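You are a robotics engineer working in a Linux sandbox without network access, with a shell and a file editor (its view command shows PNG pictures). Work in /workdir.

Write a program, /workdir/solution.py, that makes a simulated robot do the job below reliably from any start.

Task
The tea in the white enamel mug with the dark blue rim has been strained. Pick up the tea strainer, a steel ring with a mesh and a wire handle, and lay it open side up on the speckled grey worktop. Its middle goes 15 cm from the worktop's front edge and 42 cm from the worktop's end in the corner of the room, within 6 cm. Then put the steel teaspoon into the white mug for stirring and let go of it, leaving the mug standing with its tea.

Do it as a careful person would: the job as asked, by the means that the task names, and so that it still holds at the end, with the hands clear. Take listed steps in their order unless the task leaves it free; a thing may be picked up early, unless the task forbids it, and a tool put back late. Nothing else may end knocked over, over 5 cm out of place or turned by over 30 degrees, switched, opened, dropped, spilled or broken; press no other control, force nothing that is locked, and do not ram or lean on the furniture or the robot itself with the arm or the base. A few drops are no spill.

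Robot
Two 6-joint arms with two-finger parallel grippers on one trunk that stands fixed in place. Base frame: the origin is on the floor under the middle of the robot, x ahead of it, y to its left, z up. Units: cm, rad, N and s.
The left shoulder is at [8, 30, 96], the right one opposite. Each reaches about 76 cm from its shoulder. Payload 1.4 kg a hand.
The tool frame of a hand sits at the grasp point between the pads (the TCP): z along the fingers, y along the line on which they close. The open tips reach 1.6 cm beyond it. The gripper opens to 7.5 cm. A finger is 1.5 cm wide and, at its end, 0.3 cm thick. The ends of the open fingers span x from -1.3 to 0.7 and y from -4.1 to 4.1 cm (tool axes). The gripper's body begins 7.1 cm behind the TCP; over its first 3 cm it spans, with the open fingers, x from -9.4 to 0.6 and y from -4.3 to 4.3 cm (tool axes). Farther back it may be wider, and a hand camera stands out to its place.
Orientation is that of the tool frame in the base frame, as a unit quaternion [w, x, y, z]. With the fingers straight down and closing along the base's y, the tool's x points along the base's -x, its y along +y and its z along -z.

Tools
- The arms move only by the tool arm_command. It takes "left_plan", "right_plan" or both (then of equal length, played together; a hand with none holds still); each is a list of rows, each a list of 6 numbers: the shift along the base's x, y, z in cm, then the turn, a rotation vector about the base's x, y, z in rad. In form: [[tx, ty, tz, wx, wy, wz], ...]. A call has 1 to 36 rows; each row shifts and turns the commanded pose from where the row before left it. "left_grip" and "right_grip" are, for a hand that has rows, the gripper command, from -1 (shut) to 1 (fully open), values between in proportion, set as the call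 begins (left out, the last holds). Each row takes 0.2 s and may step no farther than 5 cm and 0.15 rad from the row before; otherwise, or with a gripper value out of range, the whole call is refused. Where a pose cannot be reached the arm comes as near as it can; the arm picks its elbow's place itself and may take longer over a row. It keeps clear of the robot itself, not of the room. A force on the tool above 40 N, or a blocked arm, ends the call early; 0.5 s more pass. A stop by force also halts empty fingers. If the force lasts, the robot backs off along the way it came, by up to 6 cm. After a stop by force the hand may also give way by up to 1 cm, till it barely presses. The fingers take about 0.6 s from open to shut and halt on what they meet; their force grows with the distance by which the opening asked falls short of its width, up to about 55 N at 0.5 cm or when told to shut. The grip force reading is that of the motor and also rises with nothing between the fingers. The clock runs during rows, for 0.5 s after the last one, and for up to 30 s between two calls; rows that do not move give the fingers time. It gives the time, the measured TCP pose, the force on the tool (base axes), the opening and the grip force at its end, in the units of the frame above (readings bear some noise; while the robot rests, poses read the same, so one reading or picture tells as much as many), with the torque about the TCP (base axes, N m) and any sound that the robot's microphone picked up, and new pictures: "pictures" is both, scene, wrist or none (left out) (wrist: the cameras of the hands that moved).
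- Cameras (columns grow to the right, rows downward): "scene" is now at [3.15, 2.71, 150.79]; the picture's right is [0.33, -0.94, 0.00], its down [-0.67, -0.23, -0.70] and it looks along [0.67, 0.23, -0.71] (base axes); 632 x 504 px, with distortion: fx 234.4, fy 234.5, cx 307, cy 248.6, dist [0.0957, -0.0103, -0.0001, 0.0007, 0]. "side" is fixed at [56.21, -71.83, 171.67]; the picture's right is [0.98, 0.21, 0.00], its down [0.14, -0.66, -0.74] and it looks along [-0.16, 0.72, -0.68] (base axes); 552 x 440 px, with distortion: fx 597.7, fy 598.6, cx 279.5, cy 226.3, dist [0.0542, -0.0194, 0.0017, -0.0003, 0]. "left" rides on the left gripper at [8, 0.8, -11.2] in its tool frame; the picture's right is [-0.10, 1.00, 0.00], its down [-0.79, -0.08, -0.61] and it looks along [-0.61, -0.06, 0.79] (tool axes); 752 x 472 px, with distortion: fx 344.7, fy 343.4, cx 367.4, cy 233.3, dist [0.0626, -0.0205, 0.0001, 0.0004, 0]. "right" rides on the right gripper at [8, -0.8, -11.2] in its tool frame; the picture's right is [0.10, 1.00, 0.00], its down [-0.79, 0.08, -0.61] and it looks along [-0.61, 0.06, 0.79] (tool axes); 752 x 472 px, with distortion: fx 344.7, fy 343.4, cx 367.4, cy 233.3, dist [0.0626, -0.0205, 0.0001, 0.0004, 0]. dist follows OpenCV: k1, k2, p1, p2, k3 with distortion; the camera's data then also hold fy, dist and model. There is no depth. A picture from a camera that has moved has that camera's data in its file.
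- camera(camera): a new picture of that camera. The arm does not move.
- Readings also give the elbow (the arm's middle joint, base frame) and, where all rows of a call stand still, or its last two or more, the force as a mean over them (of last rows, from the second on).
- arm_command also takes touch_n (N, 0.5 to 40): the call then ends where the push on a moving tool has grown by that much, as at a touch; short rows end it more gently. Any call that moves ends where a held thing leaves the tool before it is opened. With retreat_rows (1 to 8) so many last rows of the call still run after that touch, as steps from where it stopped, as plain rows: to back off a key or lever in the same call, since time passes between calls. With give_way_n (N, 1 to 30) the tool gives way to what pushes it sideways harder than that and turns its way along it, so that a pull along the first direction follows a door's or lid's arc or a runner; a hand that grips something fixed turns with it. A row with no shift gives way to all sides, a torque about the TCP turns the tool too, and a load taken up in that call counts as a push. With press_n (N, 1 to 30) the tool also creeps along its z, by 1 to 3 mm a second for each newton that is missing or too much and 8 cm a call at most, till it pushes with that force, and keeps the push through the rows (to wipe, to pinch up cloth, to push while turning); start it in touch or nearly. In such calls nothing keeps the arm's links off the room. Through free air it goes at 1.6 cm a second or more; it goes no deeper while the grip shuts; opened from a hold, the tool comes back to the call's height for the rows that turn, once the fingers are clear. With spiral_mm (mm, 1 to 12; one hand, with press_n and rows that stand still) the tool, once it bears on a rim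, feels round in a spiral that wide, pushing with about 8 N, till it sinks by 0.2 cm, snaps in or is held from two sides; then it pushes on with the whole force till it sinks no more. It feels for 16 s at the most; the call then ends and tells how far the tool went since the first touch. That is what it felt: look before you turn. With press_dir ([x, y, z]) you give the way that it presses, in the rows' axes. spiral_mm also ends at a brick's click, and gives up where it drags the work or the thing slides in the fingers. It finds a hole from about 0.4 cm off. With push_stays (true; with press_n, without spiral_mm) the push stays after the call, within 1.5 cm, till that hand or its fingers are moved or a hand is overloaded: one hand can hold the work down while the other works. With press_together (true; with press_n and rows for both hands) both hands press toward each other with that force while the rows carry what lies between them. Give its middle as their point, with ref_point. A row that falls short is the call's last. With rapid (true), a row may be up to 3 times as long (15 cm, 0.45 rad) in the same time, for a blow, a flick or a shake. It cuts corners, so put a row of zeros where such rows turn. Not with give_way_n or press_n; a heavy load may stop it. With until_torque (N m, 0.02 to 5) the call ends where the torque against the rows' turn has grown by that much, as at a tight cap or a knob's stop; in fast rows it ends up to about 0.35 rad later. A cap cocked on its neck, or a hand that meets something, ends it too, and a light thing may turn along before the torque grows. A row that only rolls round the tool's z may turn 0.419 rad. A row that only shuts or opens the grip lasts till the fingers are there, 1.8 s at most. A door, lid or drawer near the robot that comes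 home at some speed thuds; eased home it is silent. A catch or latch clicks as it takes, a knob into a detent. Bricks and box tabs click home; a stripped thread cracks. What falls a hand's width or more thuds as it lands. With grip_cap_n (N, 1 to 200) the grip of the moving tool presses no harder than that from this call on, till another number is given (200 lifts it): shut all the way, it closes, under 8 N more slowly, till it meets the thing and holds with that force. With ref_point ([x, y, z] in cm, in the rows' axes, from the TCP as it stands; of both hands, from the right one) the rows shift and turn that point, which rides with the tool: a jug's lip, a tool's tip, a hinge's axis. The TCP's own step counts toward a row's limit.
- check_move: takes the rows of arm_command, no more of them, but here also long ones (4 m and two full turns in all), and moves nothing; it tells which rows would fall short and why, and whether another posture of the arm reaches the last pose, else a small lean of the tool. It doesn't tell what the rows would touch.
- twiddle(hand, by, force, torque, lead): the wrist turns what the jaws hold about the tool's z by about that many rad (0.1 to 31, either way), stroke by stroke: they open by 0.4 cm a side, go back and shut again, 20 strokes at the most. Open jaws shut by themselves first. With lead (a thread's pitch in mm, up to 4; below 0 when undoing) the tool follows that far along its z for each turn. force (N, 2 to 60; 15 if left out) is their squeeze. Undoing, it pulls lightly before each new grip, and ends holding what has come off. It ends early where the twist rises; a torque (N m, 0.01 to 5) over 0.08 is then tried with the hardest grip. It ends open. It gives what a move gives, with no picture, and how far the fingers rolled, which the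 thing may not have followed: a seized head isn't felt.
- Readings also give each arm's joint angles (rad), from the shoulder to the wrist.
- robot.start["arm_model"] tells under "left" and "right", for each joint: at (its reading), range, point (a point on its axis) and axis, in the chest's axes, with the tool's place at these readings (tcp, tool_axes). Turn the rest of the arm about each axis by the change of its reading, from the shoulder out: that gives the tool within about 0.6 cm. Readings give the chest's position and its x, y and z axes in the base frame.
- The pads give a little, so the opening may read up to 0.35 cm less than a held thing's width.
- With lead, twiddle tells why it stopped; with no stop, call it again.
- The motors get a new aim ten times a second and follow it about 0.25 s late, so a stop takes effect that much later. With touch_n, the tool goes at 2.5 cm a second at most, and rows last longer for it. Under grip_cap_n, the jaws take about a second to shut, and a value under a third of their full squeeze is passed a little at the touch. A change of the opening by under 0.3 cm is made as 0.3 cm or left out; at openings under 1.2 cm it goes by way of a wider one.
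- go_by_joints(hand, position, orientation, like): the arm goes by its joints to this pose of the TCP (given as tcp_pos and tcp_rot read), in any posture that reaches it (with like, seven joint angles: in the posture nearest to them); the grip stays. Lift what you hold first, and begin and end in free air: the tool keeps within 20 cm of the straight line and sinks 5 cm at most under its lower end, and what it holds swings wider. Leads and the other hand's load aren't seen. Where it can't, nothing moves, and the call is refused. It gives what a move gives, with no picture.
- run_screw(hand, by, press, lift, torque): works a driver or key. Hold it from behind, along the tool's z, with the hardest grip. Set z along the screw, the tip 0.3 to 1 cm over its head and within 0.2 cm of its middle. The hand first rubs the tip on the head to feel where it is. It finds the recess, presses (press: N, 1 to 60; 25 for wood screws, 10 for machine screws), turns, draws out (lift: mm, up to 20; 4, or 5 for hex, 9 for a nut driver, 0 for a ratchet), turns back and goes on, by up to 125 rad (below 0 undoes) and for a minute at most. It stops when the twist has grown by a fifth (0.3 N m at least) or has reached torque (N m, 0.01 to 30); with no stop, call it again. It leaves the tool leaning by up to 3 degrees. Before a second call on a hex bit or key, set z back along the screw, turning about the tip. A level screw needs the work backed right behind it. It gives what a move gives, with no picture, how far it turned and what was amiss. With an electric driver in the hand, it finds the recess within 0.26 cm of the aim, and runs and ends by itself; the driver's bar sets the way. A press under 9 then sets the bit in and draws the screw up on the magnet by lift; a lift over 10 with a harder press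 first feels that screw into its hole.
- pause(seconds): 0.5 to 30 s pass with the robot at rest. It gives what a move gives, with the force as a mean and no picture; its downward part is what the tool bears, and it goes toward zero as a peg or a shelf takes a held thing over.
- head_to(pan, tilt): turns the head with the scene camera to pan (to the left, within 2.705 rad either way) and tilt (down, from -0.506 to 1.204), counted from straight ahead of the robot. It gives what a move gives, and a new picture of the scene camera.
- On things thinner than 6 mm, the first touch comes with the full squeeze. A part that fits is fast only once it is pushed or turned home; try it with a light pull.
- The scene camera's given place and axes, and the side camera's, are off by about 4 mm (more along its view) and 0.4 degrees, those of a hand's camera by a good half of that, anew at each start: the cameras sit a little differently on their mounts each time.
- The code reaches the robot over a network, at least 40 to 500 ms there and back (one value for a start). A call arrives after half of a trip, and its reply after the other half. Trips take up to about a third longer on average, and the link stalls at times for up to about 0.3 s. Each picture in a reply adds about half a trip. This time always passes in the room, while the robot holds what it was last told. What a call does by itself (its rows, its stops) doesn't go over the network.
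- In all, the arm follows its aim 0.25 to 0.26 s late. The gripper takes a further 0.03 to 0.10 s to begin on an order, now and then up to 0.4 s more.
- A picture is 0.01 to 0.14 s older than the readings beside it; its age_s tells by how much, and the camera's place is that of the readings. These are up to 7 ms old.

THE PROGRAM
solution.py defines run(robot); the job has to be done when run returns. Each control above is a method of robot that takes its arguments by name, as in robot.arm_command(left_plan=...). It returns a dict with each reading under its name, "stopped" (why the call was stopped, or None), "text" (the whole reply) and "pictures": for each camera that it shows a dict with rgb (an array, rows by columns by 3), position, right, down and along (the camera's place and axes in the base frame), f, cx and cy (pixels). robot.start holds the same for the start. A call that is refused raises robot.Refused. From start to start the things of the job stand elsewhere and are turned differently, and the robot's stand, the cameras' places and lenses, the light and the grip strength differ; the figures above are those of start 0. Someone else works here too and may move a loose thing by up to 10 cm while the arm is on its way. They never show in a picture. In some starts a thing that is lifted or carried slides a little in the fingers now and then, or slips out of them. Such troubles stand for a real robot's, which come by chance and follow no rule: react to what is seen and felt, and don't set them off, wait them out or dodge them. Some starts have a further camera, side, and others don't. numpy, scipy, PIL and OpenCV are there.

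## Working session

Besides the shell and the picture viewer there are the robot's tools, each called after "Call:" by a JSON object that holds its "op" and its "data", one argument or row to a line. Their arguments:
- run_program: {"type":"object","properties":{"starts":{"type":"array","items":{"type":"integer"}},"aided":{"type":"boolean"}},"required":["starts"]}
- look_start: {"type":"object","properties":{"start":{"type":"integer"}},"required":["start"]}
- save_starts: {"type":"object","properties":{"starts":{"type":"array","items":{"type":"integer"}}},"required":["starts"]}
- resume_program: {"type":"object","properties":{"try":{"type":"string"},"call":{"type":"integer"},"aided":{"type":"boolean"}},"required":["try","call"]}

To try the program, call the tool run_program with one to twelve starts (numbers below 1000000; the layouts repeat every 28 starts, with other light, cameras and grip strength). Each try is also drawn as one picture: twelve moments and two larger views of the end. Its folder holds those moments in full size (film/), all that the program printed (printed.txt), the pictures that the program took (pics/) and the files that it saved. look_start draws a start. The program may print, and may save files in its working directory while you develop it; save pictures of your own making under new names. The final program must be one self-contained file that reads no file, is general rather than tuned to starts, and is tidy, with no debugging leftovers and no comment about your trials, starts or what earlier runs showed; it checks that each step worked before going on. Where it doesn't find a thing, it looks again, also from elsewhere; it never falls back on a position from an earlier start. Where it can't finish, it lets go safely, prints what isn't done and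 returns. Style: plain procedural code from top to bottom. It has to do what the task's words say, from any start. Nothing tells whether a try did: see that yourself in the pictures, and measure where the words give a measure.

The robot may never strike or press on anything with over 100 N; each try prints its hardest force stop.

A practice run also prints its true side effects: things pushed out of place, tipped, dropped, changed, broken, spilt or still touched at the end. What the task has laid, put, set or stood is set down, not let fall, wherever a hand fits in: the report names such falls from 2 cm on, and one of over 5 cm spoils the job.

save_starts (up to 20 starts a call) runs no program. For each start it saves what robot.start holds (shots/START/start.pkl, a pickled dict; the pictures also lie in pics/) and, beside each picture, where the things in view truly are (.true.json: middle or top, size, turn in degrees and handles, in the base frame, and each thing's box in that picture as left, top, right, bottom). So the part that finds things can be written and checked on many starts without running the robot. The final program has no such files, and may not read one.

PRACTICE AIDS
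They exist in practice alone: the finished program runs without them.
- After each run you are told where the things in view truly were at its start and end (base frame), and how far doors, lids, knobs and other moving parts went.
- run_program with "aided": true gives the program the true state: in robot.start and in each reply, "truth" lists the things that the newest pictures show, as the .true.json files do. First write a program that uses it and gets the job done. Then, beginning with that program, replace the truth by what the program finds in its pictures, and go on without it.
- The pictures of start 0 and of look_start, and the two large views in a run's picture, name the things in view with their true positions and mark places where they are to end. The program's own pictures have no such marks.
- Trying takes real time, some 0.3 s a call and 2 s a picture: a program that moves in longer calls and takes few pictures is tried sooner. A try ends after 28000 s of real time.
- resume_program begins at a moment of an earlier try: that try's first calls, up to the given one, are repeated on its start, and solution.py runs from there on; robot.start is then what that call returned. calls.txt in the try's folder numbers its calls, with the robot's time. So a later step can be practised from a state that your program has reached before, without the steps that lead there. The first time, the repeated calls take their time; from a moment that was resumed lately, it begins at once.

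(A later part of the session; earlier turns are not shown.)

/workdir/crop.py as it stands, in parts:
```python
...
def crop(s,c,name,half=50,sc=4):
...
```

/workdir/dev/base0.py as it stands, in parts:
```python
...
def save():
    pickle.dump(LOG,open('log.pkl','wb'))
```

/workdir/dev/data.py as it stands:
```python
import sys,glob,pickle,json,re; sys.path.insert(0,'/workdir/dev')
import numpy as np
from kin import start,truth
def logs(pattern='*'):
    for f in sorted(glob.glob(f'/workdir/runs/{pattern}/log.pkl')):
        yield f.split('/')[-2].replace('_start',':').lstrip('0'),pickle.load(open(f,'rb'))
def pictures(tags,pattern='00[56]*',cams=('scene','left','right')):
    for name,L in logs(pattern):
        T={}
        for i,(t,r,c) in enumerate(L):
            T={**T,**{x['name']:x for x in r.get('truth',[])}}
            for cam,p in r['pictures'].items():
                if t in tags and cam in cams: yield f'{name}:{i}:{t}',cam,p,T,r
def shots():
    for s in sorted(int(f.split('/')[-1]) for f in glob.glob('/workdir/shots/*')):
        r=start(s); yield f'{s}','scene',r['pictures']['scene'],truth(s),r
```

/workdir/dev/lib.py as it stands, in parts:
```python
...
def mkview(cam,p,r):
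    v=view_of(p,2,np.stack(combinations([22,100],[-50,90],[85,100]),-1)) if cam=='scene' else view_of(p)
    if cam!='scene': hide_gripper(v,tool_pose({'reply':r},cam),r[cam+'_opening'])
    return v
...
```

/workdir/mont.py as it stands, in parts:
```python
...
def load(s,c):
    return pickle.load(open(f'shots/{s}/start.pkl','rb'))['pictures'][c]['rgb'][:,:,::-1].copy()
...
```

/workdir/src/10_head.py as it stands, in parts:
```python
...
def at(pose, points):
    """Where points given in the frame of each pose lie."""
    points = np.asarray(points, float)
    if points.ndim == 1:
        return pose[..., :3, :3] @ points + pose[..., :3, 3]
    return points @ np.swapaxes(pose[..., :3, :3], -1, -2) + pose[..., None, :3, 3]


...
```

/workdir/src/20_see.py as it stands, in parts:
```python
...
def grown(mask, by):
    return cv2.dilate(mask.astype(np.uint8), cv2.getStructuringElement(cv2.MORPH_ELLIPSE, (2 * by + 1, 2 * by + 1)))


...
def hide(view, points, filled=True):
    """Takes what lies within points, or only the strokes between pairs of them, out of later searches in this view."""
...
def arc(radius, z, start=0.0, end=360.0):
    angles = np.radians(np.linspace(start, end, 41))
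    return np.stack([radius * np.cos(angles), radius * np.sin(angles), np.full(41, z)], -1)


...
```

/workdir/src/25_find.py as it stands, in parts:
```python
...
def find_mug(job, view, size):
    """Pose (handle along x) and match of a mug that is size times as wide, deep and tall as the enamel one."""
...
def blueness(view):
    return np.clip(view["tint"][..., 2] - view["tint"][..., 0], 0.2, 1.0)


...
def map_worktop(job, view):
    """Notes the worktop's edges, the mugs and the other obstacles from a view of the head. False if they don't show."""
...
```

Call:
{"op": "run_program", "data": {
  "starts": [125,126,127,128,129,130,131,132,133,134,135,136]
}}

```text
start 125: the program ran to its end; ended at 536 s after 237 calls; force stops 0; side effects: none; picture: runs/031_start125/film.png
truly, at the start (base frame, cm): tea strainer middle [44.7, -1.9, 100.7], turned -90.0 degrees; store unit worktop top [63.4, -8.0, 91.0], turned -90.0 degrees; teaspoon middle [49.6, -19.6, 91.7], turned -177.0 degrees; enamel mug middle [45.0, -3.7, 95.0], turned -80.0 degrees; mug middle [51.1, 27.0, 95.7], turned -90.0 degrees; marker pen middle [45.0, -50.0, 91.9], turned -20.0 degrees; folded cleaning cloth middle [48.0, -30.0, 91.3], its own corners [[39.9, -21.8, 91.1], [39.8, -22.5, 91.3], [40.3, -22.4, 91.4], [40.6, -22.1, 91.6]], 26% lying open; batch card middle [46.0, -65.0, 91.0], its own corners [[41.8, -58.9, 91.0], [42.7, -71.6, 91.0], [50.2, -71.1, 91.0], [49.3, -58.4, 91.0]], 100% lying open; kettle switch middle [60.3, 38.3, 94.8], turned to 0.0 degrees (shut 0.0, open 14.0); top store unit drawer middle [57.2, 35.7, 77.9], slid to 0.0 (shut 0.0, open 47.5); kettle middle [70.0, 40.7, 102.4], turned -90.0 degrees; labelled sachet middle [63.0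, -40.0, 91.4]; kettle lid middle [70.1, 43.5, 112.5], turned to -0.0 degrees (shut 0.0, open 82.0); right store unit cupboard drawer middle [57.2, -54.1, 77.9], slid to 0.0 (shut 0.0, open 47.5); kettle base middle [70.0, 43.8, 92.1], turned -90.0 degrees
truly, at the end (base frame, cm): tea strainer middle [45.6, 19.2, 93.4], turned -47.0 degrees; store unit worktop top [63.4, -8.0, 91.0], turned -90.0 degrees; teaspoon middle [47.1, -2.5, 97.1], turned 165.0 degrees; enamel mug middle [45.0, -3.7, 95.0], turned -80.0 degrees; marker pen middle [45.0, -50.0, 91.9], turned -20.0 degrees; folded cleaning cloth middle [48.0, -30.0, 91.3], its own corners [[39.9, -21.8, 91.1], [39.8, -22.5, 91.3], [40.3, -22.4, 91.4], [40.6, -22.1, 91.6]], 26% lying open; mug middle [51.1, 27.0, 95.7], turned -90.0 degrees; batch card middle [46.0, -65.0, 91.0], its own corners [[41.8, -58.9, 91.0], [42.7, -71.6, 91.0], [50.2, -71.1, 91.0], [49.3, -58.4, 91.0]], 100% lying open; kettle switch middle [60.3, 38.3, 94.8], turned to 0.0 degrees (shut 0.0, open 14.0); labelled sachet middle [63.0, -40.0, 91.4]
truly, parts that move: kettle switch turns from 0 (shut) to 14 (open) degrees: 0 at the start, 0 to 0 on the way, 0 at the end; top store unit drawer slides from 0 (shut) to 475 (open) mm: 0 at the start, 0 to 0 on the way, 0 at the end; kettle lid turns from 0 (shut) to 82 (open) degrees: -0 at the start, -0 to -0 on the way, -0 at the end; right store unit cupboard drawer slides from 0 (shut) to 475 (open) mm: 0 at the start, 0 to 0 on the way, 0 at the end; left store unit cupboard drawer slides from 0 (shut) to 475 (open) mm: 0 at the start, 0 to 0 on the way, 0 at the end; second store unit drawer slides from 0 (shut) to 475 (open) mm: 0 at the start, 0 to 0 on the way, 0 at the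 end
Setback: stopped in row 5 (right hand): the held thing left the tool; the commanded pose is now the measured one
Setback: stopped in row 4 (right hand): the held thing left the tool; the commanded pose is now the measured one
Setback: the mug has been moved
Setback: the mug has been moved
Setback: the mug has been moved

start 126: the program ran to its end; ended at 169 s after 69 calls; force stops 0; side effects: none; picture: runs/031_start126/film.png
truly, at the start (base frame, cm): tea strainer middle [58.1, 5.8, 100.7], turned -90.0 degrees; store unit worktop top [83.4, -8.0, 91.0], turned -90.0 degrees; teaspoon middle [58.9, -16.2, 91.7], turned 142.0 degrees; enamel mug middle [58.4, 4.0, 95.0], turned -80.0 degrees; mug middle [64.4, 34.7, 95.7], turned -90.0 degrees; folded cleaning cloth middle [68.0, -30.0, 91.3], its own corners [[59.9, -21.8, 91.1], [59.8, -22.5, 91.3], [60.3, -22.4, 91.4], [60.6, -22.1, 91.6]], 26% lying open; marker pen middle [65.0, -50.0, 91.9], turned -20.0 degrees; top store unit drawer middle [77.2, 35.7, 77.9], slid to 0.0 (shut 0.0, open 47.5); kettle switch middle [80.3, 38.3, 94.8], turned to 0.0 degrees (shut 0.0, open 14.0); batch card middle [66.0, -65.0, 91.0], its own corners [[61.8, -58.9, 91.0], [62.7, -71.6, 91.0], [70.2, -71.1, 91.0], [69.3, -58.4, 91.0]], 100% lying open; labelled sachet middle [83.0, -27.0, 91.4]; left store unit cupboard drawer middle [77.2, -10.4, 77.9], slid to 0.0 (shut 0.0, open 47.5); labelled sachet middle [83.0, -40.0, 91.4]
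truly, at the end (base frame, cm): tea strainer middle [63.5, 20.0, 93.4], turned -3.0 degrees; store unit worktop top [83.4, -8.0, 91.0], turned -90.0 degrees; teaspoon middle [60.2, 5.8, 97.0], turned -143.0 degrees; enamel mug middle [58.3, 4.0, 95.0], turned -80.0 degrees
truly, parts that move: top store unit drawer slides from 0 (shut) to 475 (open) mm: 0 at the start, 0 to 0 on the way, 0 at the end; kettle switch turns from 0 (shut) to 14 (open) degrees: 0 at the start, 0 to 0 on the way, 0 at the end; left store unit cupboard drawer slides from 0 (shut) to 475 (open) mm: 0 at the start, 0 to 0 on the way, 0 at the end; kettle lid turns from 0 (shut) to 82 (open) degrees: -0 at the start, -0 to -0 on the way, -0 at the end; second store unit drawer slides from 0 (shut) to 475 (open) mm: 0 at the start, 0 to 0 on the way, 0 at the end; right store unit cupboard drawer slides from 0 (shut) to 475 (open) mm: 0 at the start, 0 to 0 on the way, 0 at the end

start 127: the program ran to its end; ended at 200 s after 68 calls; force stops 0; side effects: none; picture: runs/031_start127/film.png
truly, at the start (base frame, cm): tea strainer middle [41.6, 10.8, 100.7], turned -90.0 degrees; store unit worktop top [63.4, -3.0, 91.0], turned -90.0 degrees; teaspoon middle [40.7, -9.1, 91.7], turned 77.0 degrees; enamel mug middle [41.9, 9.0, 95.0], turned -80.0 degrees; mug middle [47.9, 39.7, 95.7], turned -90.0 degrees; marker pen middle [45.0, -45.0, 91.9], turned -20.0 degrees; batch card middle [46.0, -60.0, 91.0], its own corners [[41.8, -53.9, 91.0], [42.7, -66.6, 91.0], [50.2, -66.1, 91.0], [49.3, -53.4, 91.0]], 100% lying open; kettle switch middle [60.3, 43.3, 94.8], turned to 0.0 degrees (shut 0.0, open 14.0); folded cleaning cloth middle [48.0, -25.0,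 91.3], its own corners [[39.9, -16.8, 91.1], [39.8, -17.5, 91.3], [40.3, -17.4, 91.4], [40.6, -17.1, 91.6]], 26% lying open; top store unit drawer middle [57.2, 40.7, 77.9], slid to 0.0 (shut 0.0, open 47.5); right store unit cupboard drawer middle [57.2, -49.1, 77.9], slid to 0.0 (shut 0.0, open 47.5); labelled sachet middle [63.0, -35.0, 91.4]; kettle middle [70.0, 45.7, 102.4], turned -90.0 degrees; kettle lid middle [70.1, 48.5, 112.5], turned to -0.0 degrees (shut 0.0, open 82.0)
truly, at the end (base frame, cm): tea strainer middle [46.6, 23.4, 93.4], turned -1.0 degrees; store unit worktop top [63.4, -3.0, 91.0], turned -90.0 degrees; teaspoon middle [42.0, 8.5, 96.9], turned 104.0 degrees; enamel mug middle [41.9, 9.0, 95.0], turned -80.0 degrees; marker pen middle [45.0, -45.0, 91.9], turned -20.0 degrees; mug middle [47.9, 39.7, 95.7], turned -90.0 degrees; batch card middle [46.0, -60.0, 91.0], its own corners [[41.8, -53.9, 91.0], [42.7, -66.6, 91.0], [50.2, -66.1, 91.0], [49.3, -53.4, 91.0]], 100% lying open; folded cleaning cloth middle [48.0, -25.0, 91.3], its own corners [[39.9, -16.8, 91.1], [39.8, -17.5, 91.3], [40.3, -17.4, 91.4], [40.6, -17.1, 91.6]], 26% lying open; kettle switch middle [60.3, 43.3, 94.8], turned to 0.0 degrees (shut 0.0, open 14.0)
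truly, parts that move: kettle switch turns from 0 (shut) to 14 (open) degrees: 0 at the start, 0 to 0 on the way, 0 at the end; top store unit drawer slides from 0 (shut) to 475 (open) mm: 0 at the start, 0 to 0 on the way, 0 at the end; right store unit cupboard drawer slides from 0 (shut) to 475 (open) mm: 0 at the start, 0 to 0 on the way, 0 at the end; kettle lid turns from 0 (shut) to 82 (open) degrees: -0 at the start, -0 to -0 on the way, -0 at the end; left store unit cupboard drawer slides from 0 (shut) to 475 (open) mm: 0 at the start, 0 to 0 on the way, 0 at the end; second store unit drawer slides from 0 (shut) to 475 (open) mm: 0 at the start, 0 to 0 on the way, 0 at the end

start 128: the program ran to its end; ended at 195 s after 72 calls; force stops 0; side effects: none; picture: runs/031_start128/film.png
truly, at the start (base frame, cm): tea strainer middle [48.6, 5.8, 100.7], turned -90.0 degrees; store unit worktop top [63.4, -8.0, 91.0], turned -90.0 degrees; teaspoon middle [40.2, -16.3, 91.7], turned 35.0 degrees; enamel mug middle [48.9, 4.0, 95.0], turned -80.0 degrees; marker pen middle [45.0, -50.0, 91.9], turned -20.0 degrees; mug middle [54.9, 34.7, 95.7], turned -90.0 degrees; folded cleaning cloth middle [48.0, -30.0, 91.3], its own corners [[39.9, -21.8, 91.1], [39.8, -22.5, 91.3], [40.3, -22.4, 91.4], [40.6, -22.1, 91.6]], 26% lying open; batch card middle [46.0, -65.0, 91.0], its own corners [[41.8, -58.9, 91.0], [42.7, -71.6, 91.0], [50.2, -71.1, 91.0], [49.3, -58.4, 91.0]], 100% lying open; kettle switch middle [60.3, 38.3, 94.8], turned to 0.0 degrees (shut 0.0, open 14.0); top store unit drawer middle [57.2, 35.7, 77.9], slid to 0.0 (shut 0.0, open 47.5); kettle middle [70.0, 40.7, 102.4], turned -90.0 degrees; labelled sachet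 middle [63.0, -40.0, 91.4]; kettle lid middle [70.1, 43.5, 112.5], turned to -0.0 degrees (shut 0.0, open 82.0); right store unit cupboard drawer middle [57.2, -54.1, 77.9], slid to 0.0 (shut 0.0, open 47.5); kettle base middle [70.0, 43.8, 92.1], turned -90.0 degrees
truly, at the end (base frame, cm): tea strainer middle [47.6, 20.1, 93.4], turned 3.0 degrees; store unit worktop top [63.4, -8.0, 91.0], turned -90.0 degrees; teaspoon middle [46.9, 6.4, 96.8], turned -5.0 degrees; enamel mug middle [48.9, 4.0, 95.0], turned -80.0 degrees; marker pen middle [45.0, -50.0, 91.9], turned -20.0 degrees; folded cleaning cloth middle [48.0, -30.0, 91.3], its own corners [[39.9, -21.8, 91.1], [39.8, -22.5, 91.3], [40.3, -22.4, 91.4], [40.6, -22.1, 91.6]], 26% lying open; mug middle [54.9, 34.7, 95.7], turned -90.0 degrees; batch card middle [46.0, -65.0, 91.0], its own corners [[41.8, -58.9, 91.0], [42.7, -71.6, 91.0], [50.2, -71.1, 91.0], [49.3, -58.4, 91.0]], 100% lying open; kettle switch middle [60.3, 38.3, 94.8], turned to 0.0 degrees (shut 0.0, open 14.0); labelled sachet middle [63.0, -40.0, 91.4]
truly, parts that move: kettle switch turns from 0 (shut) to 14 (open) degrees: 0 at the start, 0 to 0 on the way, 0 at the end; top store unit drawer slides from 0 (shut) to 475 (open) mm: 0 at the start, 0 to 0 on the way, 0 at the end; kettle lid turns from 0 (shut) to 82 (open) degrees: -0 at the start, -0 to -0 on the way, -0 at the end; right store unit cupboard drawer slides from 0 (shut) to 475 (open) mm: 0 at the start, 0 to 0 on the way, 0 at the end; left store unit cupboard drawer slides from 0 (shut) to 475 (open) mm: 0 at the start, 0 to 0 on the way, 0 at the end; second store unit drawer slides from 0 (shut) to 475 (open) mm: 0 at the start, 0 to 0 on the way, 0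 at the end

start 129: the program ran to its end; ended at 259 s after 119 calls; force stops 0; side effects: none; picture: runs/031_start129/film.png
truly, at the start (base frame, cm): tea strainer middle [64.7, 2.1, 100.7], turned -90.0 degrees; store unit worktop top [83.4, -8.0, 91.0], turned -90.0 degrees; teaspoon middle [62.6, -11.2, 91.7], turned -172.0 degrees; enamel mug middle [65.0, 0.3, 95.0], turned -80.0 degrees; folded cleaning cloth middle [68.0, -30.0, 91.3], its own corners [[59.9, -21.8, 91.1], [59.8, -22.5, 91.3], [60.3, -22.4, 91.4], [60.6, -22.1, 91.6]], 26% lying open; mug middle [71.1, 31.1, 95.7], turned -90.0 degrees; marker pen middle [65.0, -50.0, 91.9], turned -20.0 degrees; top store unit drawer middle [77.2, 35.7, 77.9], slid to 0.0 (shut 0.0, open 47.5); kettle switch middle [80.3, 38.3, 94.8], turned to 0.0 degrees (shut 0.0, open 14.0); labelled sachet middle [83.0, -27.0, 91.4]; left store unit cupboard drawer middle [77.2, -10.4, 77.9], slid to 0.0 (shut 0.0, open 47.5); batch card middle [66.0, -65.0, 91.0], its own corners [[61.8, -58.9, 91.0], [62.7, -71.6, 91.0], [70.2, -71.1, 91.0], [69.3, -58.4, 91.0]], 100% lying open; labelled sachet middle [83.0, -40.0, 91.4]
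truly, at the end (base frame, cm): tea strainer middle [67.8, 20.4, 93.4], turned -11.0 degrees; store unit worktop top [83.4, -8.0, 91.0], turned -90.0 degrees; teaspoon middle [63.1, 3.0, 97.0], turned -19.0 degrees; enamel mug middle [64.9, 0.3, 95.0], turned -80.0 degrees
truly, parts that move: top store unit drawer slides from 0 (shut) to 475 (open) mm: 0 at the start, 0 to 0 on the way, 0 at the end; kettle switch turns from 0 (shut) to 14 (open) degrees: 0 at the start, 0 to 0 on the way, 0 at the end; left store unit cupboard drawer slides from 0 (shut) to 475 (open) mm: 0 at the start, 0 to 0 on the way, 0 at the end; kettle lid turns from 0 (shut) to 82 (open) degrees: -0 at the start, -0 to -0 on the way, -0 at the end; second store unit drawer slides from 0 (shut) to 475 (open) mm: 0 at the start, 0 to 0 on the way, 0 at the end

start 130: the program ran to its end; ended at 182 s after 70 calls; force stops 0; side effects: none; picture: runs/031_start130/film.png
truly, at the start (base frame, cm): tea strainer middle [49.7, 1.3, 100.7], turned -90.0 degrees; store unit worktop top [68.4, -3.0, 91.0], turned -90.0 degrees; teaspoon middle [47.6, -14.0, 91.7], turned -10.0 degrees; enamel mug middle [50.0, -0.5, 95.0], turned -80.0 degrees; folded cleaning cloth middle [53.0, -25.0, 91.3], its own corners [[44.9, -16.8, 91.1], [44.8, -17.5, 91.3], [45.3, -17.4, 91.4], [45.6, -17.1, 91.6]], 26% lying open; marker pen middle [50.0, -45.0, 91.9], turned -20.0 degrees; mug middle [56.1, 30.2, 95.7], turned -90.0 degrees; top store unit drawer middle [62.2, 40.7, 77.9], slid to 0.0 (shut 0.0, open 47.5); batch card middle [51.0, -60.0, 91.0], its own corners [[46.8, -53.9, 91.0], [47.7, -66.6, 91.0], [55.2, -66.1, 91.0], [54.3, -53.4, 91.0]], 100% lying open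; kettle switch middle [65.3, 43.3, 94.8], turned to 0.0 degrees (shut 0.0, open 14.0); labelled sachet middle [68.0, -35.0, 91.4]; right store unit cupboard drawer middle [62.2, -49.1, 77.9], slid to 0.0 (shut 0.0, open 47.5); labelled sachet middle [68.0, -22.0, 91.4]; left store unit cupboard drawer middle [62.2, -5.4, 77.9], slid to 0.0 (shut 0.0, open 47.5); second store unit drawer middle [62.2, 40.7, 63.5], slid to 0.0 (shut 0.0, open 47.5)
truly, at the end (base frame, cm): tea strainer middle [51.6, 24.0, 93.4], turned -44.0 degrees; store unit worktop top [68.4, -3.0, 91.0], turned -90.0 degrees; teaspoon middle [46.9, 1.3, 97.6], turned -10.0 degrees; enamel mug middle [50.0, -0.5, 95.0], turned -80.0 degrees; marker pen middle [50.0, -45.0, 91.9], turned -20.0 degrees; batch card middle [51.0, -60.0, 91.0], its own corners [[46.8, -53.9, 91.0], [47.7, -66.6, 91.0], [55.2, -66.1, 91.0], [54.3, -53.4, 91.0]], 100% lying open; mug middle [56.1, 30.2, 95.7], turned -90.0 degrees; folded cleaning cloth middle [53.0, -25.0, 91.3], its own corners [[44.9, -16.8, 91.1], [44.8, -17.5, 91.3], [45.3, -17.4, 91.4], [45.6, -17.1, 91.6]], 26% lying open
truly, parts that move: top store unit drawer slides from 0 (shut) to 475 (open) mm: 0 at the start, 0 to 0 on the way, 0 at the end; kettle switch turns from 0 (shut) to 14 (open) degrees: 0 at the start, 0 to 0 on the way, 0 at the end; right store unit cupboard drawer slides from 0 (shut) to 475 (open) mm: 0 at the start, 0 to 0 on the way, 0 at the end; left store unit cupboard drawer slides from 0 (shut) to 475 (open) mm: 0 at the start, 0 to 0 on the way, 0 at the end; second store unit drawer slides from 0 (shut) to 475 (open) mm: 0 at the start, 0 to 0 on the way, 0 at the end; kettle lid turns from 0 (shut) to 82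 (open) degrees: -0 at the start, -0 to -0 on the way, -0 at the end

start 131: the program ran to its end; ended at 731 s after 342 calls; force stops 0; side effects: none; picture: runs/031_start131/film.png
truly, at the start (base frame, cm): tea strainer middle [49.7, 1.6, 100.7], turned -90.0 degrees; store unit worktop top [68.4, -3.0, 91.0], turned -90.0 degrees; teaspoon middle [62.3, -6.3, 91.7], turned 55.0 degrees; enamel mug middle [50.0, -0.2, 95.0], turned -80.0 degrees; folded cleaning cloth middle [53.0, -25.0, 91.3], its own corners [[44.9, -16.8, 91.1], [44.8, -17.5, 91.3], [45.3, -17.4, 91.4], [45.6, -17.1, 91.6]], 26% lying open; marker pen middle [50.0, -45.0, 91.9], turned -20.0 degrees; mug middle [56.1, 30.5, 95.7], turned -90.0 degrees; top store unit drawer middle [62.2, 40.7, 77.9], slid to 0.0 (shut 0.0, open 47.5); batch card middle [51.0, -60.0, 91.0], its own corners [[46.8, -53.9, 91.0], [47.7, -66.6, 91.0], [55.2, -66.1, 91.0], [54.3, -53.4, 91.0]], 100% lying open; labelled sachet middle [68.0, -35.0, 91.4]; kettle switch middle [65.3, 43.3, 94.8], turned to 0.0 degrees (shut 0.0, open 14.0); labelled sachet middle [68.0, -22.0, 91.4]; right store unit cupboard drawer middle [62.2, -49.1, 77.9], slid to 0.0 (shut 0.0, open 47.5); left store unit cupboard drawer middle [62.2, -5.4, 77.9], slid to 0.0 (shut 0.0, open 47.5); second store unit drawer middle [62.2, 40.7, 63.5], slid to 0.0 (shut 0.0, open 47.5)
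truly, at the end (base frame, cm): tea strainer middle [50.6, 25.4, 93.4], turned -61.0 degrees; store unit worktop top [68.4, -3.0, 91.0], turned -90.0 degrees; teaspoon middle [52.2, 2.7, 96.9], turned -152.0 degrees; enamel mug middle [50.5, 0.9, 95.0], turned -80.0 degrees; marker pen middle [50.0, -45.0, 91.9], turned -20.0 degrees; batch card middle [51.0, -60.0, 91.0], its own corners [[46.8, -53.9, 91.0], [47.7, -66.6, 91.0], [55.2, -66.1, 91.0], [54.3, -53.4, 91.0]], 100% lying open; mug middle [56.1, 30.5, 95.7], turned -90.0 degrees; folded cleaning cloth middle [53.0, -25.0, 91.3], its own corners [[44.9, -16.8, 91.1], [44.8, -17.5, 91.3], [45.3, -17.4, 91.4], [45.6, -17.1, 91.6]], 26% lying open
truly, parts that move: top store unit drawer slides from 0 (shut) to 475 (open) mm: 0 at the start, 0 to 0 on the way, 0 at the end; kettle switch turns from 0 (shut) to 14 (open) degrees: 0 at the start, 0 to 0 on the way, 0 at the end; right store unit cupboard drawer slides from 0 (shut) to 475 (open) mm: 0 at the start, 0 to 0 on the way, 0 at the end; left store unit cupboard drawer slides from 0 (shut) to 475 (open) mm: 0 at the start, 0 to 0 on the way, 0 at the end; second store unit drawer slides from 0 (shut) to 475 (open) mm: 0 at the start, 0 to 0 on the way, 0 at the end; kettle lid turns from 0 (shut) to 82 (open) degrees: -0 at the start, -0 to -0 on the way, -0 at the end
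Setback: stopped in row 11 (right hand): the held thing left the tool; the commanded pose is now the measured one
Setback: the fingers don't get to the spoon's handle
Setback: the fingers don't get to the spoon's handle
Setback: stopped in row 5 (right hand): the held thing left the tool; the commanded pose is now the measured one
Setback: stopped in row 6 (right hand): the held thing left the tool; the commanded pose is now the measured one
Setback: stopped in row 5 (left hand): the held thing left the tool; the commanded pose is now the measured one
Setback: the fingers haven't got the spoon

start 132: the program ran to its end; ended at 167 s after 69 calls; force stops 0; side effects: none; picture: runs/031_start132/film.png
truly, at the start (base frame, cm): tea strainer middle [48.6, 5.8, 100.7], turned -90.0 degrees; store unit worktop top [73.4, -8.0, 91.0], turned -90.0 degrees; teaspoon middle [62.2, -11.8, 91.7], turned 41.0 degrees; enamel mug middle [48.9, 4.0, 95.0], turned -80.0 degrees; mug middle [54.9, 34.7, 95.7], turned -90.0 degrees; folded cleaning cloth middle [58.0, -30.0, 91.3], its own corners [[49.9, -21.8, 91.1], [49.8, -22.5, 91.3], [50.3, -22.4, 91.4], [50.6, -22.1, 91.6]], 26% lying open; marker pen middle [55.0, -50.0, 91.9], turned -20.0 degrees; top store unit drawer middle [67.2, 35.7, 77.9], slid to 0.0 (shut 0.0, open 47.5); kettle switch middle [70.3, 38.3, 94.8], turned to 0.0 degrees (shut 0.0, open 14.0); labelled sachet middle [73.0, -27.0, 91.4]; left store unit cupboard drawer middle [67.2, -10.4, 77.9], slid to 0.0 (shut 0.0, open 47.5); batch card middle [56.0, -65.0, 91.0], its own corners [[51.8, -58.9, 91.0], [52.7, -71.6, 91.0], [60.2, -71.1, 91.0], [59.3, -58.4, 91.0]], 100% lying open; labelled sachet middle [73.0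, -40.0, 91.4]
truly, at the end (base frame, cm): tea strainer middle [58.3, 19.3, 93.4], turned -2.0 degrees; store unit worktop top [73.4, -8.0, 91.0], turned -90.0 degrees; teaspoon middle [47.0, 6.3, 96.8], turned -21.0 degrees; enamel mug middle [48.9, 4.0, 95.0], turned -80.0 degrees; mug middle [54.9, 34.7, 95.7], turned -90.0 degrees; marker pen middle [55.0, -50.0, 91.9], turned -20.0 degrees; folded cleaning cloth middle [58.0, -30.0, 91.3], its own corners [[49.9, -21.8, 91.1], [49.8, -22.5, 91.3], [50.3, -22.4, 91.4], [50.6, -22.1, 91.6]], 26% lying open; batch card middle [56.0, -65.0, 91.0], its own corners [[51.8, -58.9, 91.0], [52.7, -71.6, 91.0], [60.2, -71.1, 91.0], [59.3, -58.4, 91.0]], 100% lying open
truly, parts that move: top store unit drawer slides from 0 (shut) to 475 (open) mm: 0 at the start, 0 to 0 on the way, 0 at the end; kettle switch turns from 0 (shut) to 14 (open) degrees: 0 at the start, 0 to 0 on the way, 0 at the end; left store unit cupboard drawer slides from 0 (shut) to 475 (open) mm: 0 at the start, 0 to 0 on the way, 0 at the end; kettle lid turns from 0 (shut) to 82 (open) degrees: -0 at the start, -0 to -0 on the way, -0 at the end; second store unit drawer slides from 0 (shut) to 475 (open) mm: 0 at the start, 0 to 0 on the way, 0 at the end; right store unit cupboard drawer slides from 0 (shut) to 475 (open) mm: 0 at the start, 0 to 0 on the way, 0 at the end

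start 133: the program ran to its end; ended at 247 s after 107 calls; force stops 0; side effects: none; picture: runs/031_start133/film.png
truly, at the start (base frame, cm): tea strainer middle [54.0, 5.8, 100.7], turned -90.0 degrees; store unit worktop top [68.4, -8.0, 91.0], turned -90.0 degrees; teaspoon middle [55.8, -13.9, 91.7], turned 97.0 degrees; enamel mug middle [54.3, 4.0, 95.0], turned -80.0 degrees; folded cleaning cloth middle [53.0, -30.0, 91.3], its own corners [[44.9, -21.8, 91.1], [44.8, -22.5, 91.3], [45.3, -22.4, 91.4], [45.6, -22.1, 91.6]], 26% lying open; marker pen middle [50.0, -50.0, 91.9], turned -20.0 degrees; mug middle [60.2, 34.5, 95.7], turned -89.0 degrees; top store unit drawer middle [62.2, 35.7, 77.9], slid to 0.0 (shut 0.0, open 47.5); labelled sachet middle [68.0, -27.0, 91.4]; labelled sachet middle [68.0, -40.0, 91.4]; left store unit cupboard drawer middle [62.2, -10.4, 77.9], slid to 0.0 (shut 0.0, open 47.5); right store unit cupboard drawer middle [62.2, -54.1, 77.9], slid to 0.0 (shut 0.0, open 47.5); second store unit drawer middle [62.2, 35.7, 63.5], slid to 0.0 (shut 0.0, open 47.5)
truly, at the end (base frame, cm): tea strainer middle [52.1, 18.6, 93.4], turned -6.0 degrees; store unit worktop top [68.4, -8.0, 91.0], turned -90.0 degrees; teaspoon middle [52.8, 3.8, 96.9], turned 45.0 degrees; enamel mug middle [54.3, 4.0, 95.0], turned -80.0 degrees; marker pen middle [50.0, -50.0, 91.9], turned -20.0 degrees; folded cleaning cloth middle [53.0, -30.0, 91.3], its own corners [[44.9, -21.8, 91.1], [44.8, -22.5, 91.3], [45.3, -22.4, 91.4], [45.6, -22.1, 91.6]], 26% lying open; batch card middle [51.0, -65.0, 91.0], its own corners [[46.8, -58.9, 91.0], [47.7, -71.6, 91.0], [55.2, -71.1, 91.0], [54.3, -58.4, 91.0]],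 100% lying open; mug middle [60.2, 34.5, 95.7], turned -89.0 degrees
truly, parts that move: top store unit drawer slides from 0 (shut) to 475 (open) mm: 0 at the start, 0 to 0 on the way, 0 at the end; left store unit cupboard drawer slides from 0 (shut) to 475 (open) mm: 0 at the start, 0 to 0 on the way, 0 at the end; right store unit cupboard drawer slides from 0 (shut) to 475 (open) mm: 0 at the start, 0 to 0 on the way, 0 at the end; second store unit drawer slides from 0 (shut) to 475 (open) mm: 0 at the start, 0 to 0 on the way, 0 at the end; kettle lid turns from 0 (shut) to 82 (open) degrees: -0 at the start, -0 to -0 on the way, -0 at the end

start 134: the program ran to its end; ended at 170 s after 68 calls; force stops 0; side effects: none; picture: runs/031_start134/film.png
truly, at the start (base frame, cm): tea strainer middle [58.6, 5.8, 100.7], turned -90.0 degrees; store unit worktop top [83.4, -8.0, 91.0], turned -90.0 degrees; teaspoon middle [54.8, -11.8, 91.7], turned 92.0 degrees; enamel mug middle [58.9, 4.0, 95.0], turned -80.0 degrees; mug middle [65.0, 34.7, 95.7], turned -90.0 degrees; folded cleaning cloth middle [68.0, -30.0, 91.3], its own corners [[59.9, -21.8, 91.1], [59.8, -22.5, 91.3], [60.3, -22.4, 91.4], [60.6, -22.1, 91.6]], 26% lying open; marker pen middle [65.0, -50.0, 91.9], turned -20.0 degrees; top store unit drawer middle [77.2, 35.7, 77.9], slid to 0.0 (shut 0.0, open 47.5); kettle switch middle [80.3, 38.3, 94.8], turned to 0.0 degrees (shut 0.0, open 14.0); labelled sachet middle [83.0, -27.0, 91.4]; left store unit cupboard drawer middle [77.2, -10.4, 77.9], slid to 0.0 (shut 0.0, open 47.5); batch card middle [66.0, -65.0, 91.0], its own corners [[61.8, -58.9, 91.0], [62.7, -71.6, 91.0], [70.2, -71.1, 91.0], [69.3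, -58.4, 91.0]], 100% lying open; labelled sachet middle [83.0, -40.0, 91.4]
truly, at the end (base frame, cm): tea strainer middle [68.9, 20.0, 93.4], turned -4.0 degrees; store unit worktop top [83.4, -8.0, 91.0], turned -90.0 degrees; teaspoon middle [57.3, 5.9, 96.4], turned -7.0 degrees; enamel mug middle [58.9, 4.0, 95.0], turned -80.0 degrees
truly, parts that move: top store unit drawer slides from 0 (shut) to 475 (open) mm: 0 at the start, 0 to 0 on the way, 0 at the end; kettle switch turns from 0 (shut) to 14 (open) degrees: 0 at the start, 0 to 0 on the way, 0 at the end; left store unit cupboard drawer slides from 0 (shut) to 475 (open) mm: 0 at the start, 0 to 0 on the way, 0 at the end; kettle lid turns from 0 (shut) to 82 (open) degrees: -0 at the start, -0 to -0 on the way, -0 at the end; second store unit drawer slides from 0 (shut) to 475 (open) mm: 0 at the start, 0 to 0 on the way, 0 at the end

start 135: the program ran to its end; ended at 170 s after 85 calls; force stops 0; side effects: none; picture: runs/031_start135/film.png
truly, at the start (base frame, cm): tea strainer middle [56.9, 5.8, 100.7], turned -90.0 degrees; store unit worktop top [83.4, -8.0, 91.0], turned -90.0 degrees; teaspoon middle [57.5, -13.0, 91.7], turned 6.0 degrees; enamel mug middle [57.2, 4.0, 95.0], turned -80.0 degrees; mug middle [63.3, 34.7, 95.7], turned -90.0 degrees; folded cleaning cloth middle [68.0, -30.0, 91.3], its own corners [[59.9, -21.8, 91.1], [59.8, -22.5, 91.3], [60.3, -22.4, 91.4], [60.6, -22.1, 91.6]], 26% lying open; marker pen middle [65.0, -50.0, 91.9], turned -20.0 degrees; top store unit drawer middle [77.2, 35.7, 77.9], slid to 0.0 (shut 0.0, open 47.5); kettle switch middle [80.3, 38.3, 94.8], turned to 0.0 degrees (shut 0.0, open 14.0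); labelled sachet middle [83.0, -27.0, 91.4]; batch card middle [66.0, -65.0, 91.0], its own corners [[61.8, -58.9, 91.0], [62.7, -71.6, 91.0], [70.2, -71.1, 91.0], [69.3, -58.4, 91.0]], 100% lying open; left store unit cupboard drawer middle [77.2, -10.4, 77.9], slid to 0.0 (shut 0.0, open 47.5); labelled sachet middle [83.0, -40.0, 91.4]
truly, at the end (base frame, cm): tea strainer middle [67.4, 19.7, 93.4], turned 0.0 degrees; store unit worktop top [83.4, -8.0, 91.0], turned -90.0 degrees; teaspoon middle [56.2, 4.1, 96.8], turned 27.0 degrees; enamel mug middle [57.3, 4.1, 95.0], turned -80.0 degrees; mug middle [63.3, 34.7, 95.7], turned -90.0 degrees
truly, parts that move: top store unit drawer slides from 0 (shut) to 475 (open) mm: 0 at the start, 0 to 0 on the way, 0 at the end; kettle switch turns from 0 (shut) to 14 (open) degrees: 0 at the start, 0 to 0 on the way, 0 at the end; left store unit cupboard drawer slides from 0 (shut) to 475 (open) mm: 0 at the start, 0 to 0 on the way, 0 at the end; second store unit drawer slides from 0 (shut) to 475 (open) mm: 0 at the start, 0 to 0 on the way, 0 at the end; kettle lid turns from 0 (shut) to 82 (open) degrees: -0 at the start, -0 to -0 on the way, -0 at the end

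start 136: the program ran to its end; ended at 183 s after 73 calls; force stops 0; side effects: none; picture: runs/031_start136/film.png
truly, at the start (base frame, cm): tea strainer middle [58.7, 5.8, 100.7], turned -90.0 degrees; store unit worktop top [83.4, -8.0, 91.0], turned -90.0 degrees; teaspoon middle [61.4, -14.1, 91.7], turned 180.0 degrees; enamel mug middle [59.0, 4.0, 95.0], turned -80.0 degrees; mug middle [65.0, 34.7, 95.7], turned -90.0 degrees; folded cleaning cloth middle [68.0, -30.0, 91.3], its own corners [[59.9, -21.8, 91.1], [59.8, -22.5, 91.3], [60.3, -22.4, 91.4], [60.6, -22.1, 91.6]], 26% lying open; marker pen middle [65.0, -50.0, 91.9], turned -20.0 degrees; top store unit drawer middle [77.2, 35.7, 77.9], slid to 0.0 (shut 0.0, open 47.5); kettle switch middle [80.3, 38.3, 94.8], turned to 0.0 degrees (shut 0.0, open 14.0); labelled sachet middle [83.0, -27.0, 91.4]; left store unit cupboard drawer middle [77.2, -10.4, 77.9], slid to 0.0 (shut 0.0, open 47.5); batch card middle [66.0, -65.0, 91.0], its own corners [[61.8, -58.9, 91.0], [62.7, -71.6, 91.0], [70.2, -71.1, 91.0], [69.3, -58.4, 91.0]], 100% lying open; labelled sachet middle [83.0, -40.0, 91.4]
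truly, at the end (base frame, cm): tea strainer middle [68.4, 17.8, 93.4], turned -6.0 degrees; store unit worktop top [83.4, -8.0, 91.0], turned -90.0 degrees; teaspoon middle [59.9, 5.7, 96.7], turned -152.0 degrees; enamel mug middle [58.6, 4.5, 95.0], turned -80.0 degrees
truly, parts that move: top store unit drawer slides from 0 (shut) to 475 (open) mm: 0 at the start, 0 to 0 on the way, 0 at the end; kettle switch turns from 0 (shut) to 14 (open) degrees: 0 at the start, 0 to 0 on the way, 0 at the end; left store unit cupboard drawer slides from 0 (shut) to 475 (open) mm: 0 at the start, 0 to 0 on the way, 0 at the end; kettle lid turns from 0 (shut) to 82 (open) degrees: -0 at the start, -0 to -0 on the way, -0 at the end; second store unit drawer slides from 0 (shut) to 475 (open) mm: 0 at the start, 0 to 0 on the way, 0 at the end
```

```bash
cd /workdir; for s in 125 126; do echo $s; ls runs/031_start$s/pics | grep png | tr '\n' ' ' | sed 's/.png//g'; echo; done; grep -n "def find_enamel_mug" -B22 -A16 src/25_find.py | cut -d- -f2- | cut -c1-130; ls dev/*.py | tr '\n' ' '; cat runs/031_start125/pics/004_scene.json | tr -d ' \n' | cut -c1-500
```

```text
125
000_left 000_right 000_scene 000_side 003_scene 004_scene 007_right 012_left 014_left 019_left 037_left 042_scene 045_right 047_right 059_right 072_scene 075_right 078_scene 081_right 083_right 094_right 107_scene 109_right 112_scene 115_right 117_right 129_right 138_scene 147_scene 149_right 152_scene 155_right 157_right 167_right 176_scene 184_scene 186_right 188_scene 190_right 193_right 203_right 212_scene 220_scene 222_right 224_scene 226_right 228_right 238_right 247_right 256_scene 263_scene 265_right 267_scene 269_left 
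126
000_left 000_right 000_scene 000_side 004_scene 005_scene 008_left 011_left 013_left 018_left 037_left 041_scene 044_right 046_right 059_right 069_scene 078_scene 081_right 083_scene 086_left 
    x, y, yaw = values.T
    return shift(x, y, WORKTOP) @ turn("z", yaw)


def find_mug(job, view, size):
    """Pose (handle along x) and match of a mug that is size times as wide, deep and tall as the enamel one."""
    eye, stretch = view["eye"], np.diag([*size, 1])

    def facing(values):
        x, y, _ = values.T
        return shift(x, y, WORKTOP) @ turn("z", np.degrees(np.arctan2(eye[1] - y, eye[0] - x))) @ stretch

    body = mug_outline(np.array([50.0, 0, eye[2] - WORKTOP]))
    (x, y, _), score = best_of(lambda values: match(view, body, facing(values)), *work_area(job), 40000)
    poses = shift(x, y, WORKTOP) @ turn("z", np.arange(-180, 180, 4.0))
    return poses[np.argmax(match(view, mug_handle_outline(), poses @ stretch))], score


def blueness(view):
    return np.clip(view["tint"][..., 2] - view["tint"][..., 0], 0.2, 1.0)


64:def find_enamel_mug(job, view):
    mug, score = find_mug(job, {**view, "hidden": view["hidden"] | grown(blueness(view) > 0.5, 3)}, (1, 1, 1))
    note('mug', score) #DEV
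    return mug if score > 0.22 else None


def map_grid():
    return np.indices(MAP_SHAPE) * MAP_STEP + MAP_CORNER[:, None, None]


def footprint(pose, balls):
    """A map of the distance from some balls, seen from above."""
    x, y = map_grid()
    return np.min([np.hypot(x - centre[0], y - centre[1]) - radius
                   for centre, radius in zip(at(pose, balls[:, :3]), balls[:, 3])], 0)


dev/aid.py dev/base0.py dev/data.py dev/e100.py dev/e99.py dev/ed.py dev/exp_grip.py dev/exp_roll.py dev/fake.py dev/flow_aid.py dev/handview.py dev/kin.py dev/lib.py dev/moves.py dev/mugmoves.py dev/pics.py dev/plan0.py dev/res.py dev/show.py dev/spy.py dev/t1.py dev/t10.py dev/t11.py dev/t12.py dev/t13.py dev/t14.py dev/t15.py dev/t16.py dev/t17.py dev/t18.py dev/t19.py dev/t2.py dev/t20.py dev/t21.py dev/t22.py dev/t23.py dev/t24.py dev/t25.py dev/t26.py dev/t27.py dev/t28.py dev/t29.py dev/t3.py dev/t4.py dev/t5.py dev/t6.py dev/t7.py dev/t8.py dev/t9.py {"position":[3.22,1.18,150.29],"right":[0.1495,-0.9888,0.0],"down":[-0.7427,-0.1123,-0.6602],"along":[0.6527,0.0987,-0.7511],"f":240.8,"cx":307.0,"cy":248.6,"fy":241.0,"dist":[0.0957,-0.0103,-0.0001,0.0007,0],"model":"radial","age_s":0.053}
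```

```bash
cd /workdir && python3 -c "
from PIL import Image
o=Image.new('RGB',(1260,700))
for i,n in enumerate(('138_scene','176_scene','256_scene')):
    o.paste(Image.open(f'runs/031_start125/pics/{n}.png').convert('RGB').crop((240,170,450,330)).resize((420,320),Image.LANCZOS),(i*420,0))
for i,n in enumerate(('037_left','086_left')):
    o.paste(Image.open(f'runs/031_start126/pics/{n}.png').convert('RGB').resize((605,380),Image.LANCZOS),(i*630,320))
o.save('v/a.png')"; cat dev/lib.py | head -20
```

```text
import sys,time; sys.path.insert(0,'/workdir/dev')
from data import *
from show import grid
for _f in ('src/10_head.py','src/20_see.py','src/25_find.py','src/30_plan.py','dev/aid.py'):
    try: exec(compile(open('/workdir/'+_f).read(),_f,'exec'))
    except FileNotFoundError: pass
def mkview(cam,p,r):
    v=view_of(p,2,np.stack(combinations([22,100],[-50,90],[85,100]),-1)) if cam=='scene' else view_of(p)
    if cam!='scene': hide_gripper(v,tool_pose({'reply':r},cam),r[cam+'_opening'])
    return v
def bgr(v): return np.clip(np.exp(v['light'][...,None]+v['tint'])*150/np.exp(np.percentile(v['light'],70))-10,0,255).astype(np.uint8)[...,::-1].copy()
def true_mug(T):
    m=T['enamel mug'];a=np.radians(m['yaw']);return shift(m['centre'][0]-1.6*np.cos(a),m['centre'][1]-1.6*np.sin(a),WORKTOP)
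def tile(v,items,label,size=300,flip=None,margin=1.25):
    pts=[pixels(v,at(p,o.reshape(-1,3))).reshape(-1,2,2) for o,p,c in items]
    H,W=v['light'].shape
    a=np.clip(np.concatenate([q.reshape(-1,2) for q in pts]),0,[W,H]);c=(a.min(0)+a.max(0))/2;k=size/max(60,np.ptp(a,axis=0).max()*margin)
    if v['zoom']==1: k=-k
    A=np.array([[k,0,size/2-k*c[0]],[0,k,size/2-k*c[1]]]);im=cv2.warpAffine(bgr(v),A,(size,size),flags=cv2.INTER_CUBIC)
    for q,(o,p,col) in zip(pts,items):
```

View /workdir/v/a.png

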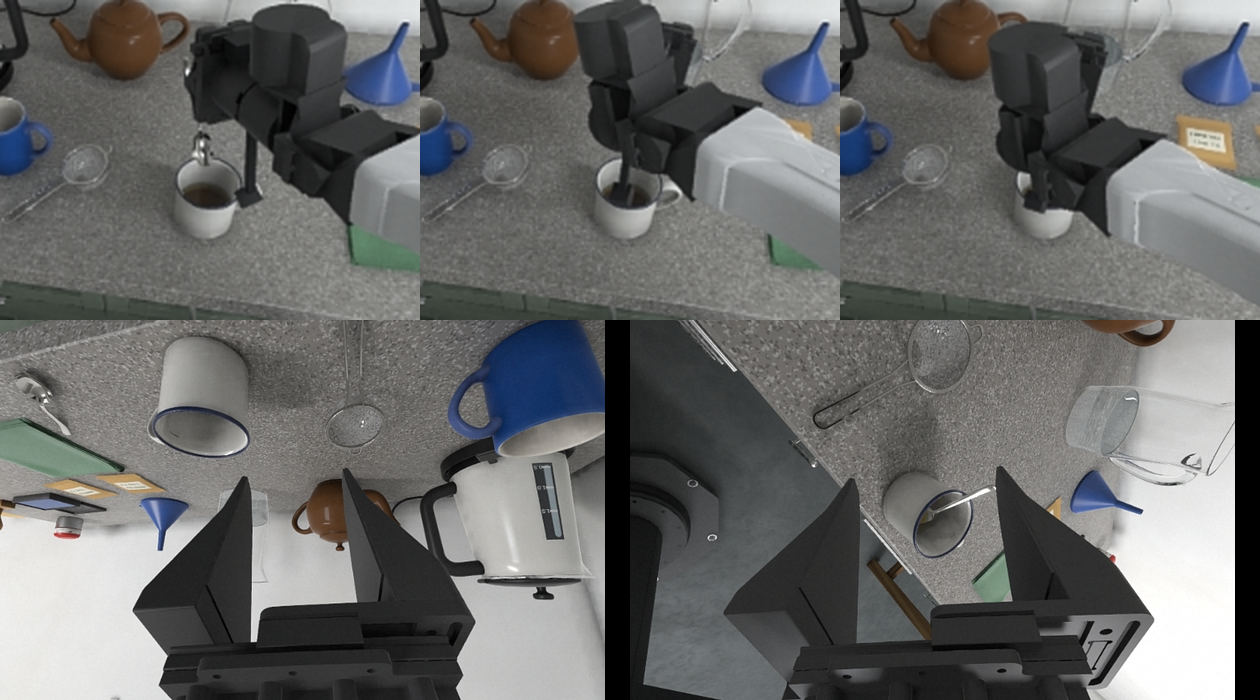

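```bash
cd /workdir && grep -n "def work_area" -A5 src/25_find.py | cut -c1-140; grep -n "def bare_worktop" -A22 src/25_find.py | cut -c1-140; grep -n "def hide(" -A8 src/20_see.py | cut -c1-140; cd dev && cat > t30.py <<'EOF'
from lib import *
import json
from PIL import Image
def pic(run,n):
    p=json.load(open(f'/workdir/runs/{run}/pics/{n}.json'));p['rgb']=np.array(Image.open(f'/workdir/runs/{run}/pics/{n}.png').convert('RGB'));return p
if __name__=='__main__':
    job={'laid':None,'strainer room':[],'spoon room':[]}
    map_worktop(job,mkview('scene',pic('031_start125','112_scene'),None));print(job['mug'][:2,3])
    for n in ('138','176','212','256'):
        v=mkview('scene',pic('031_start125',n+'_scene'),None)
        hide(v,at(job['mug'],np.r_[arc(5,6),arc(8,20)]))
        v['hidden']|=grown(v['light']<np.median(v['light'])-0.5,7)
        m,s=find_mug(job,{**v,"hidden": v["hidden"] | grown(blueness(v) > 0.5, 3)},(1,1,1));print(n,m[:2,3].round(1),round(s,2))
EOF
python3 t30.py
```

```text
36:def work_area(job):
37-    """The lowest and the highest x, y and heading for a thing in the front part of the worktop."""
38-    return [job["front"], -40.0, -200.0], [job["front"] + FREE_DEPTH, job["end"] - 10, 200.0]
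39-
40-
41-def on_worktop(values):
115:def bare_worktop(job, view):
116-    """A view that keeps only the small things on the bare worktop, and how strongly each place glints."""
117-    view = copy_of(view)
118-    rows, columns = np.indices(view["hidden"].shape)
119-    rays = np.stack([columns, rows, np.ones_like(rows)], -1) @ np.linalg.inv(view["matrix"][:, :3]).T
120-    depth = view["eye"][0] + rays[..., 0] * (view["eye"][2] - WORKTOP) / np.maximum(-rays[..., 2], 0.01) - job["front"]
121-    view["hidden"][depth > FREE_DEPTH + 6] = 1
122-    at_the_back = view["hidden"] > 0
123-    view["hidden"][depth < -1.5] = 1
124-    if job["laid"] is not None:
125-        hide(view, at(job["laid"], strainer_outline(80 * UP)))
126-    view = without_mugs(job, view)
127-    ground = broadly(view["light"], 41)
128-    steps = cv2.morphologyEx(ground, cv2.MORPH_GRADIENT, np.ones((9, 9), np.uint8)) > 0.22
129-    level = np.median(seen_at(view, ground, job["front"] + np.arange(3, 30.0)[:, None], np.arange(-25, 45.0), WORKTOP))
130-    _, patch, sizes, _ = cv2.connectedComponentsWithStats((broadly(view["light"], 9) < level - 0.7).astype(np.uint8))
131-    dark = (patch > 0) & ((sizes[patch, cv2.CC_STAT_AREA] > 600) | np.isin(patch, patch[at_the_back]))
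132-    hidden = 1 - grown(1 - grown(view["hidden"] | grown(steps | coloured(view), 3) | grown(dark, 12), 14), 14)
133-    detail = (view["light"] - ground) * (hidden == 0)
134-    unrest = np.sqrt(cv2.GaussianBlur(cv2.GaussianBlur(detail, (0, 0), 1.5) ** 2, (0, 0), 4))
135-    return {**view, "light": detail, "hidden": hidden, "glint": np.tanh(unrest / 0.2)}
136-
137-
53:def hide(view, points, filled=True):
54-    """Takes what lies within points, or only the strokes between pairs of them, out of later searches in this view."""
55-    drawn = np.clip(pixels(view, points.reshape(-1, 3)), -9999, 9999).astype(np.int32)
56-    if filled:
57-        hull = cv2.convexHull(drawn)
58-        cv2.fillConvexPoly(view["hidden"], hull, 1)
59-        cv2.polylines(view["hidden"], [hull], True, 1, 9)
60-    else:
61-        cv2.polylines(view["hidden"], drawn.reshape(-1, 2, 2), False, 1, 6)
edges 0.04 22.04 0.46
mug 0.34
[45.01146134 -2.52718884]
138 [45.7 13.9] 0.09
176 [45.7 13.7] 0.08
212 [45.9 13.9] 0.09
256 [45.8 14. ] 0.07
```

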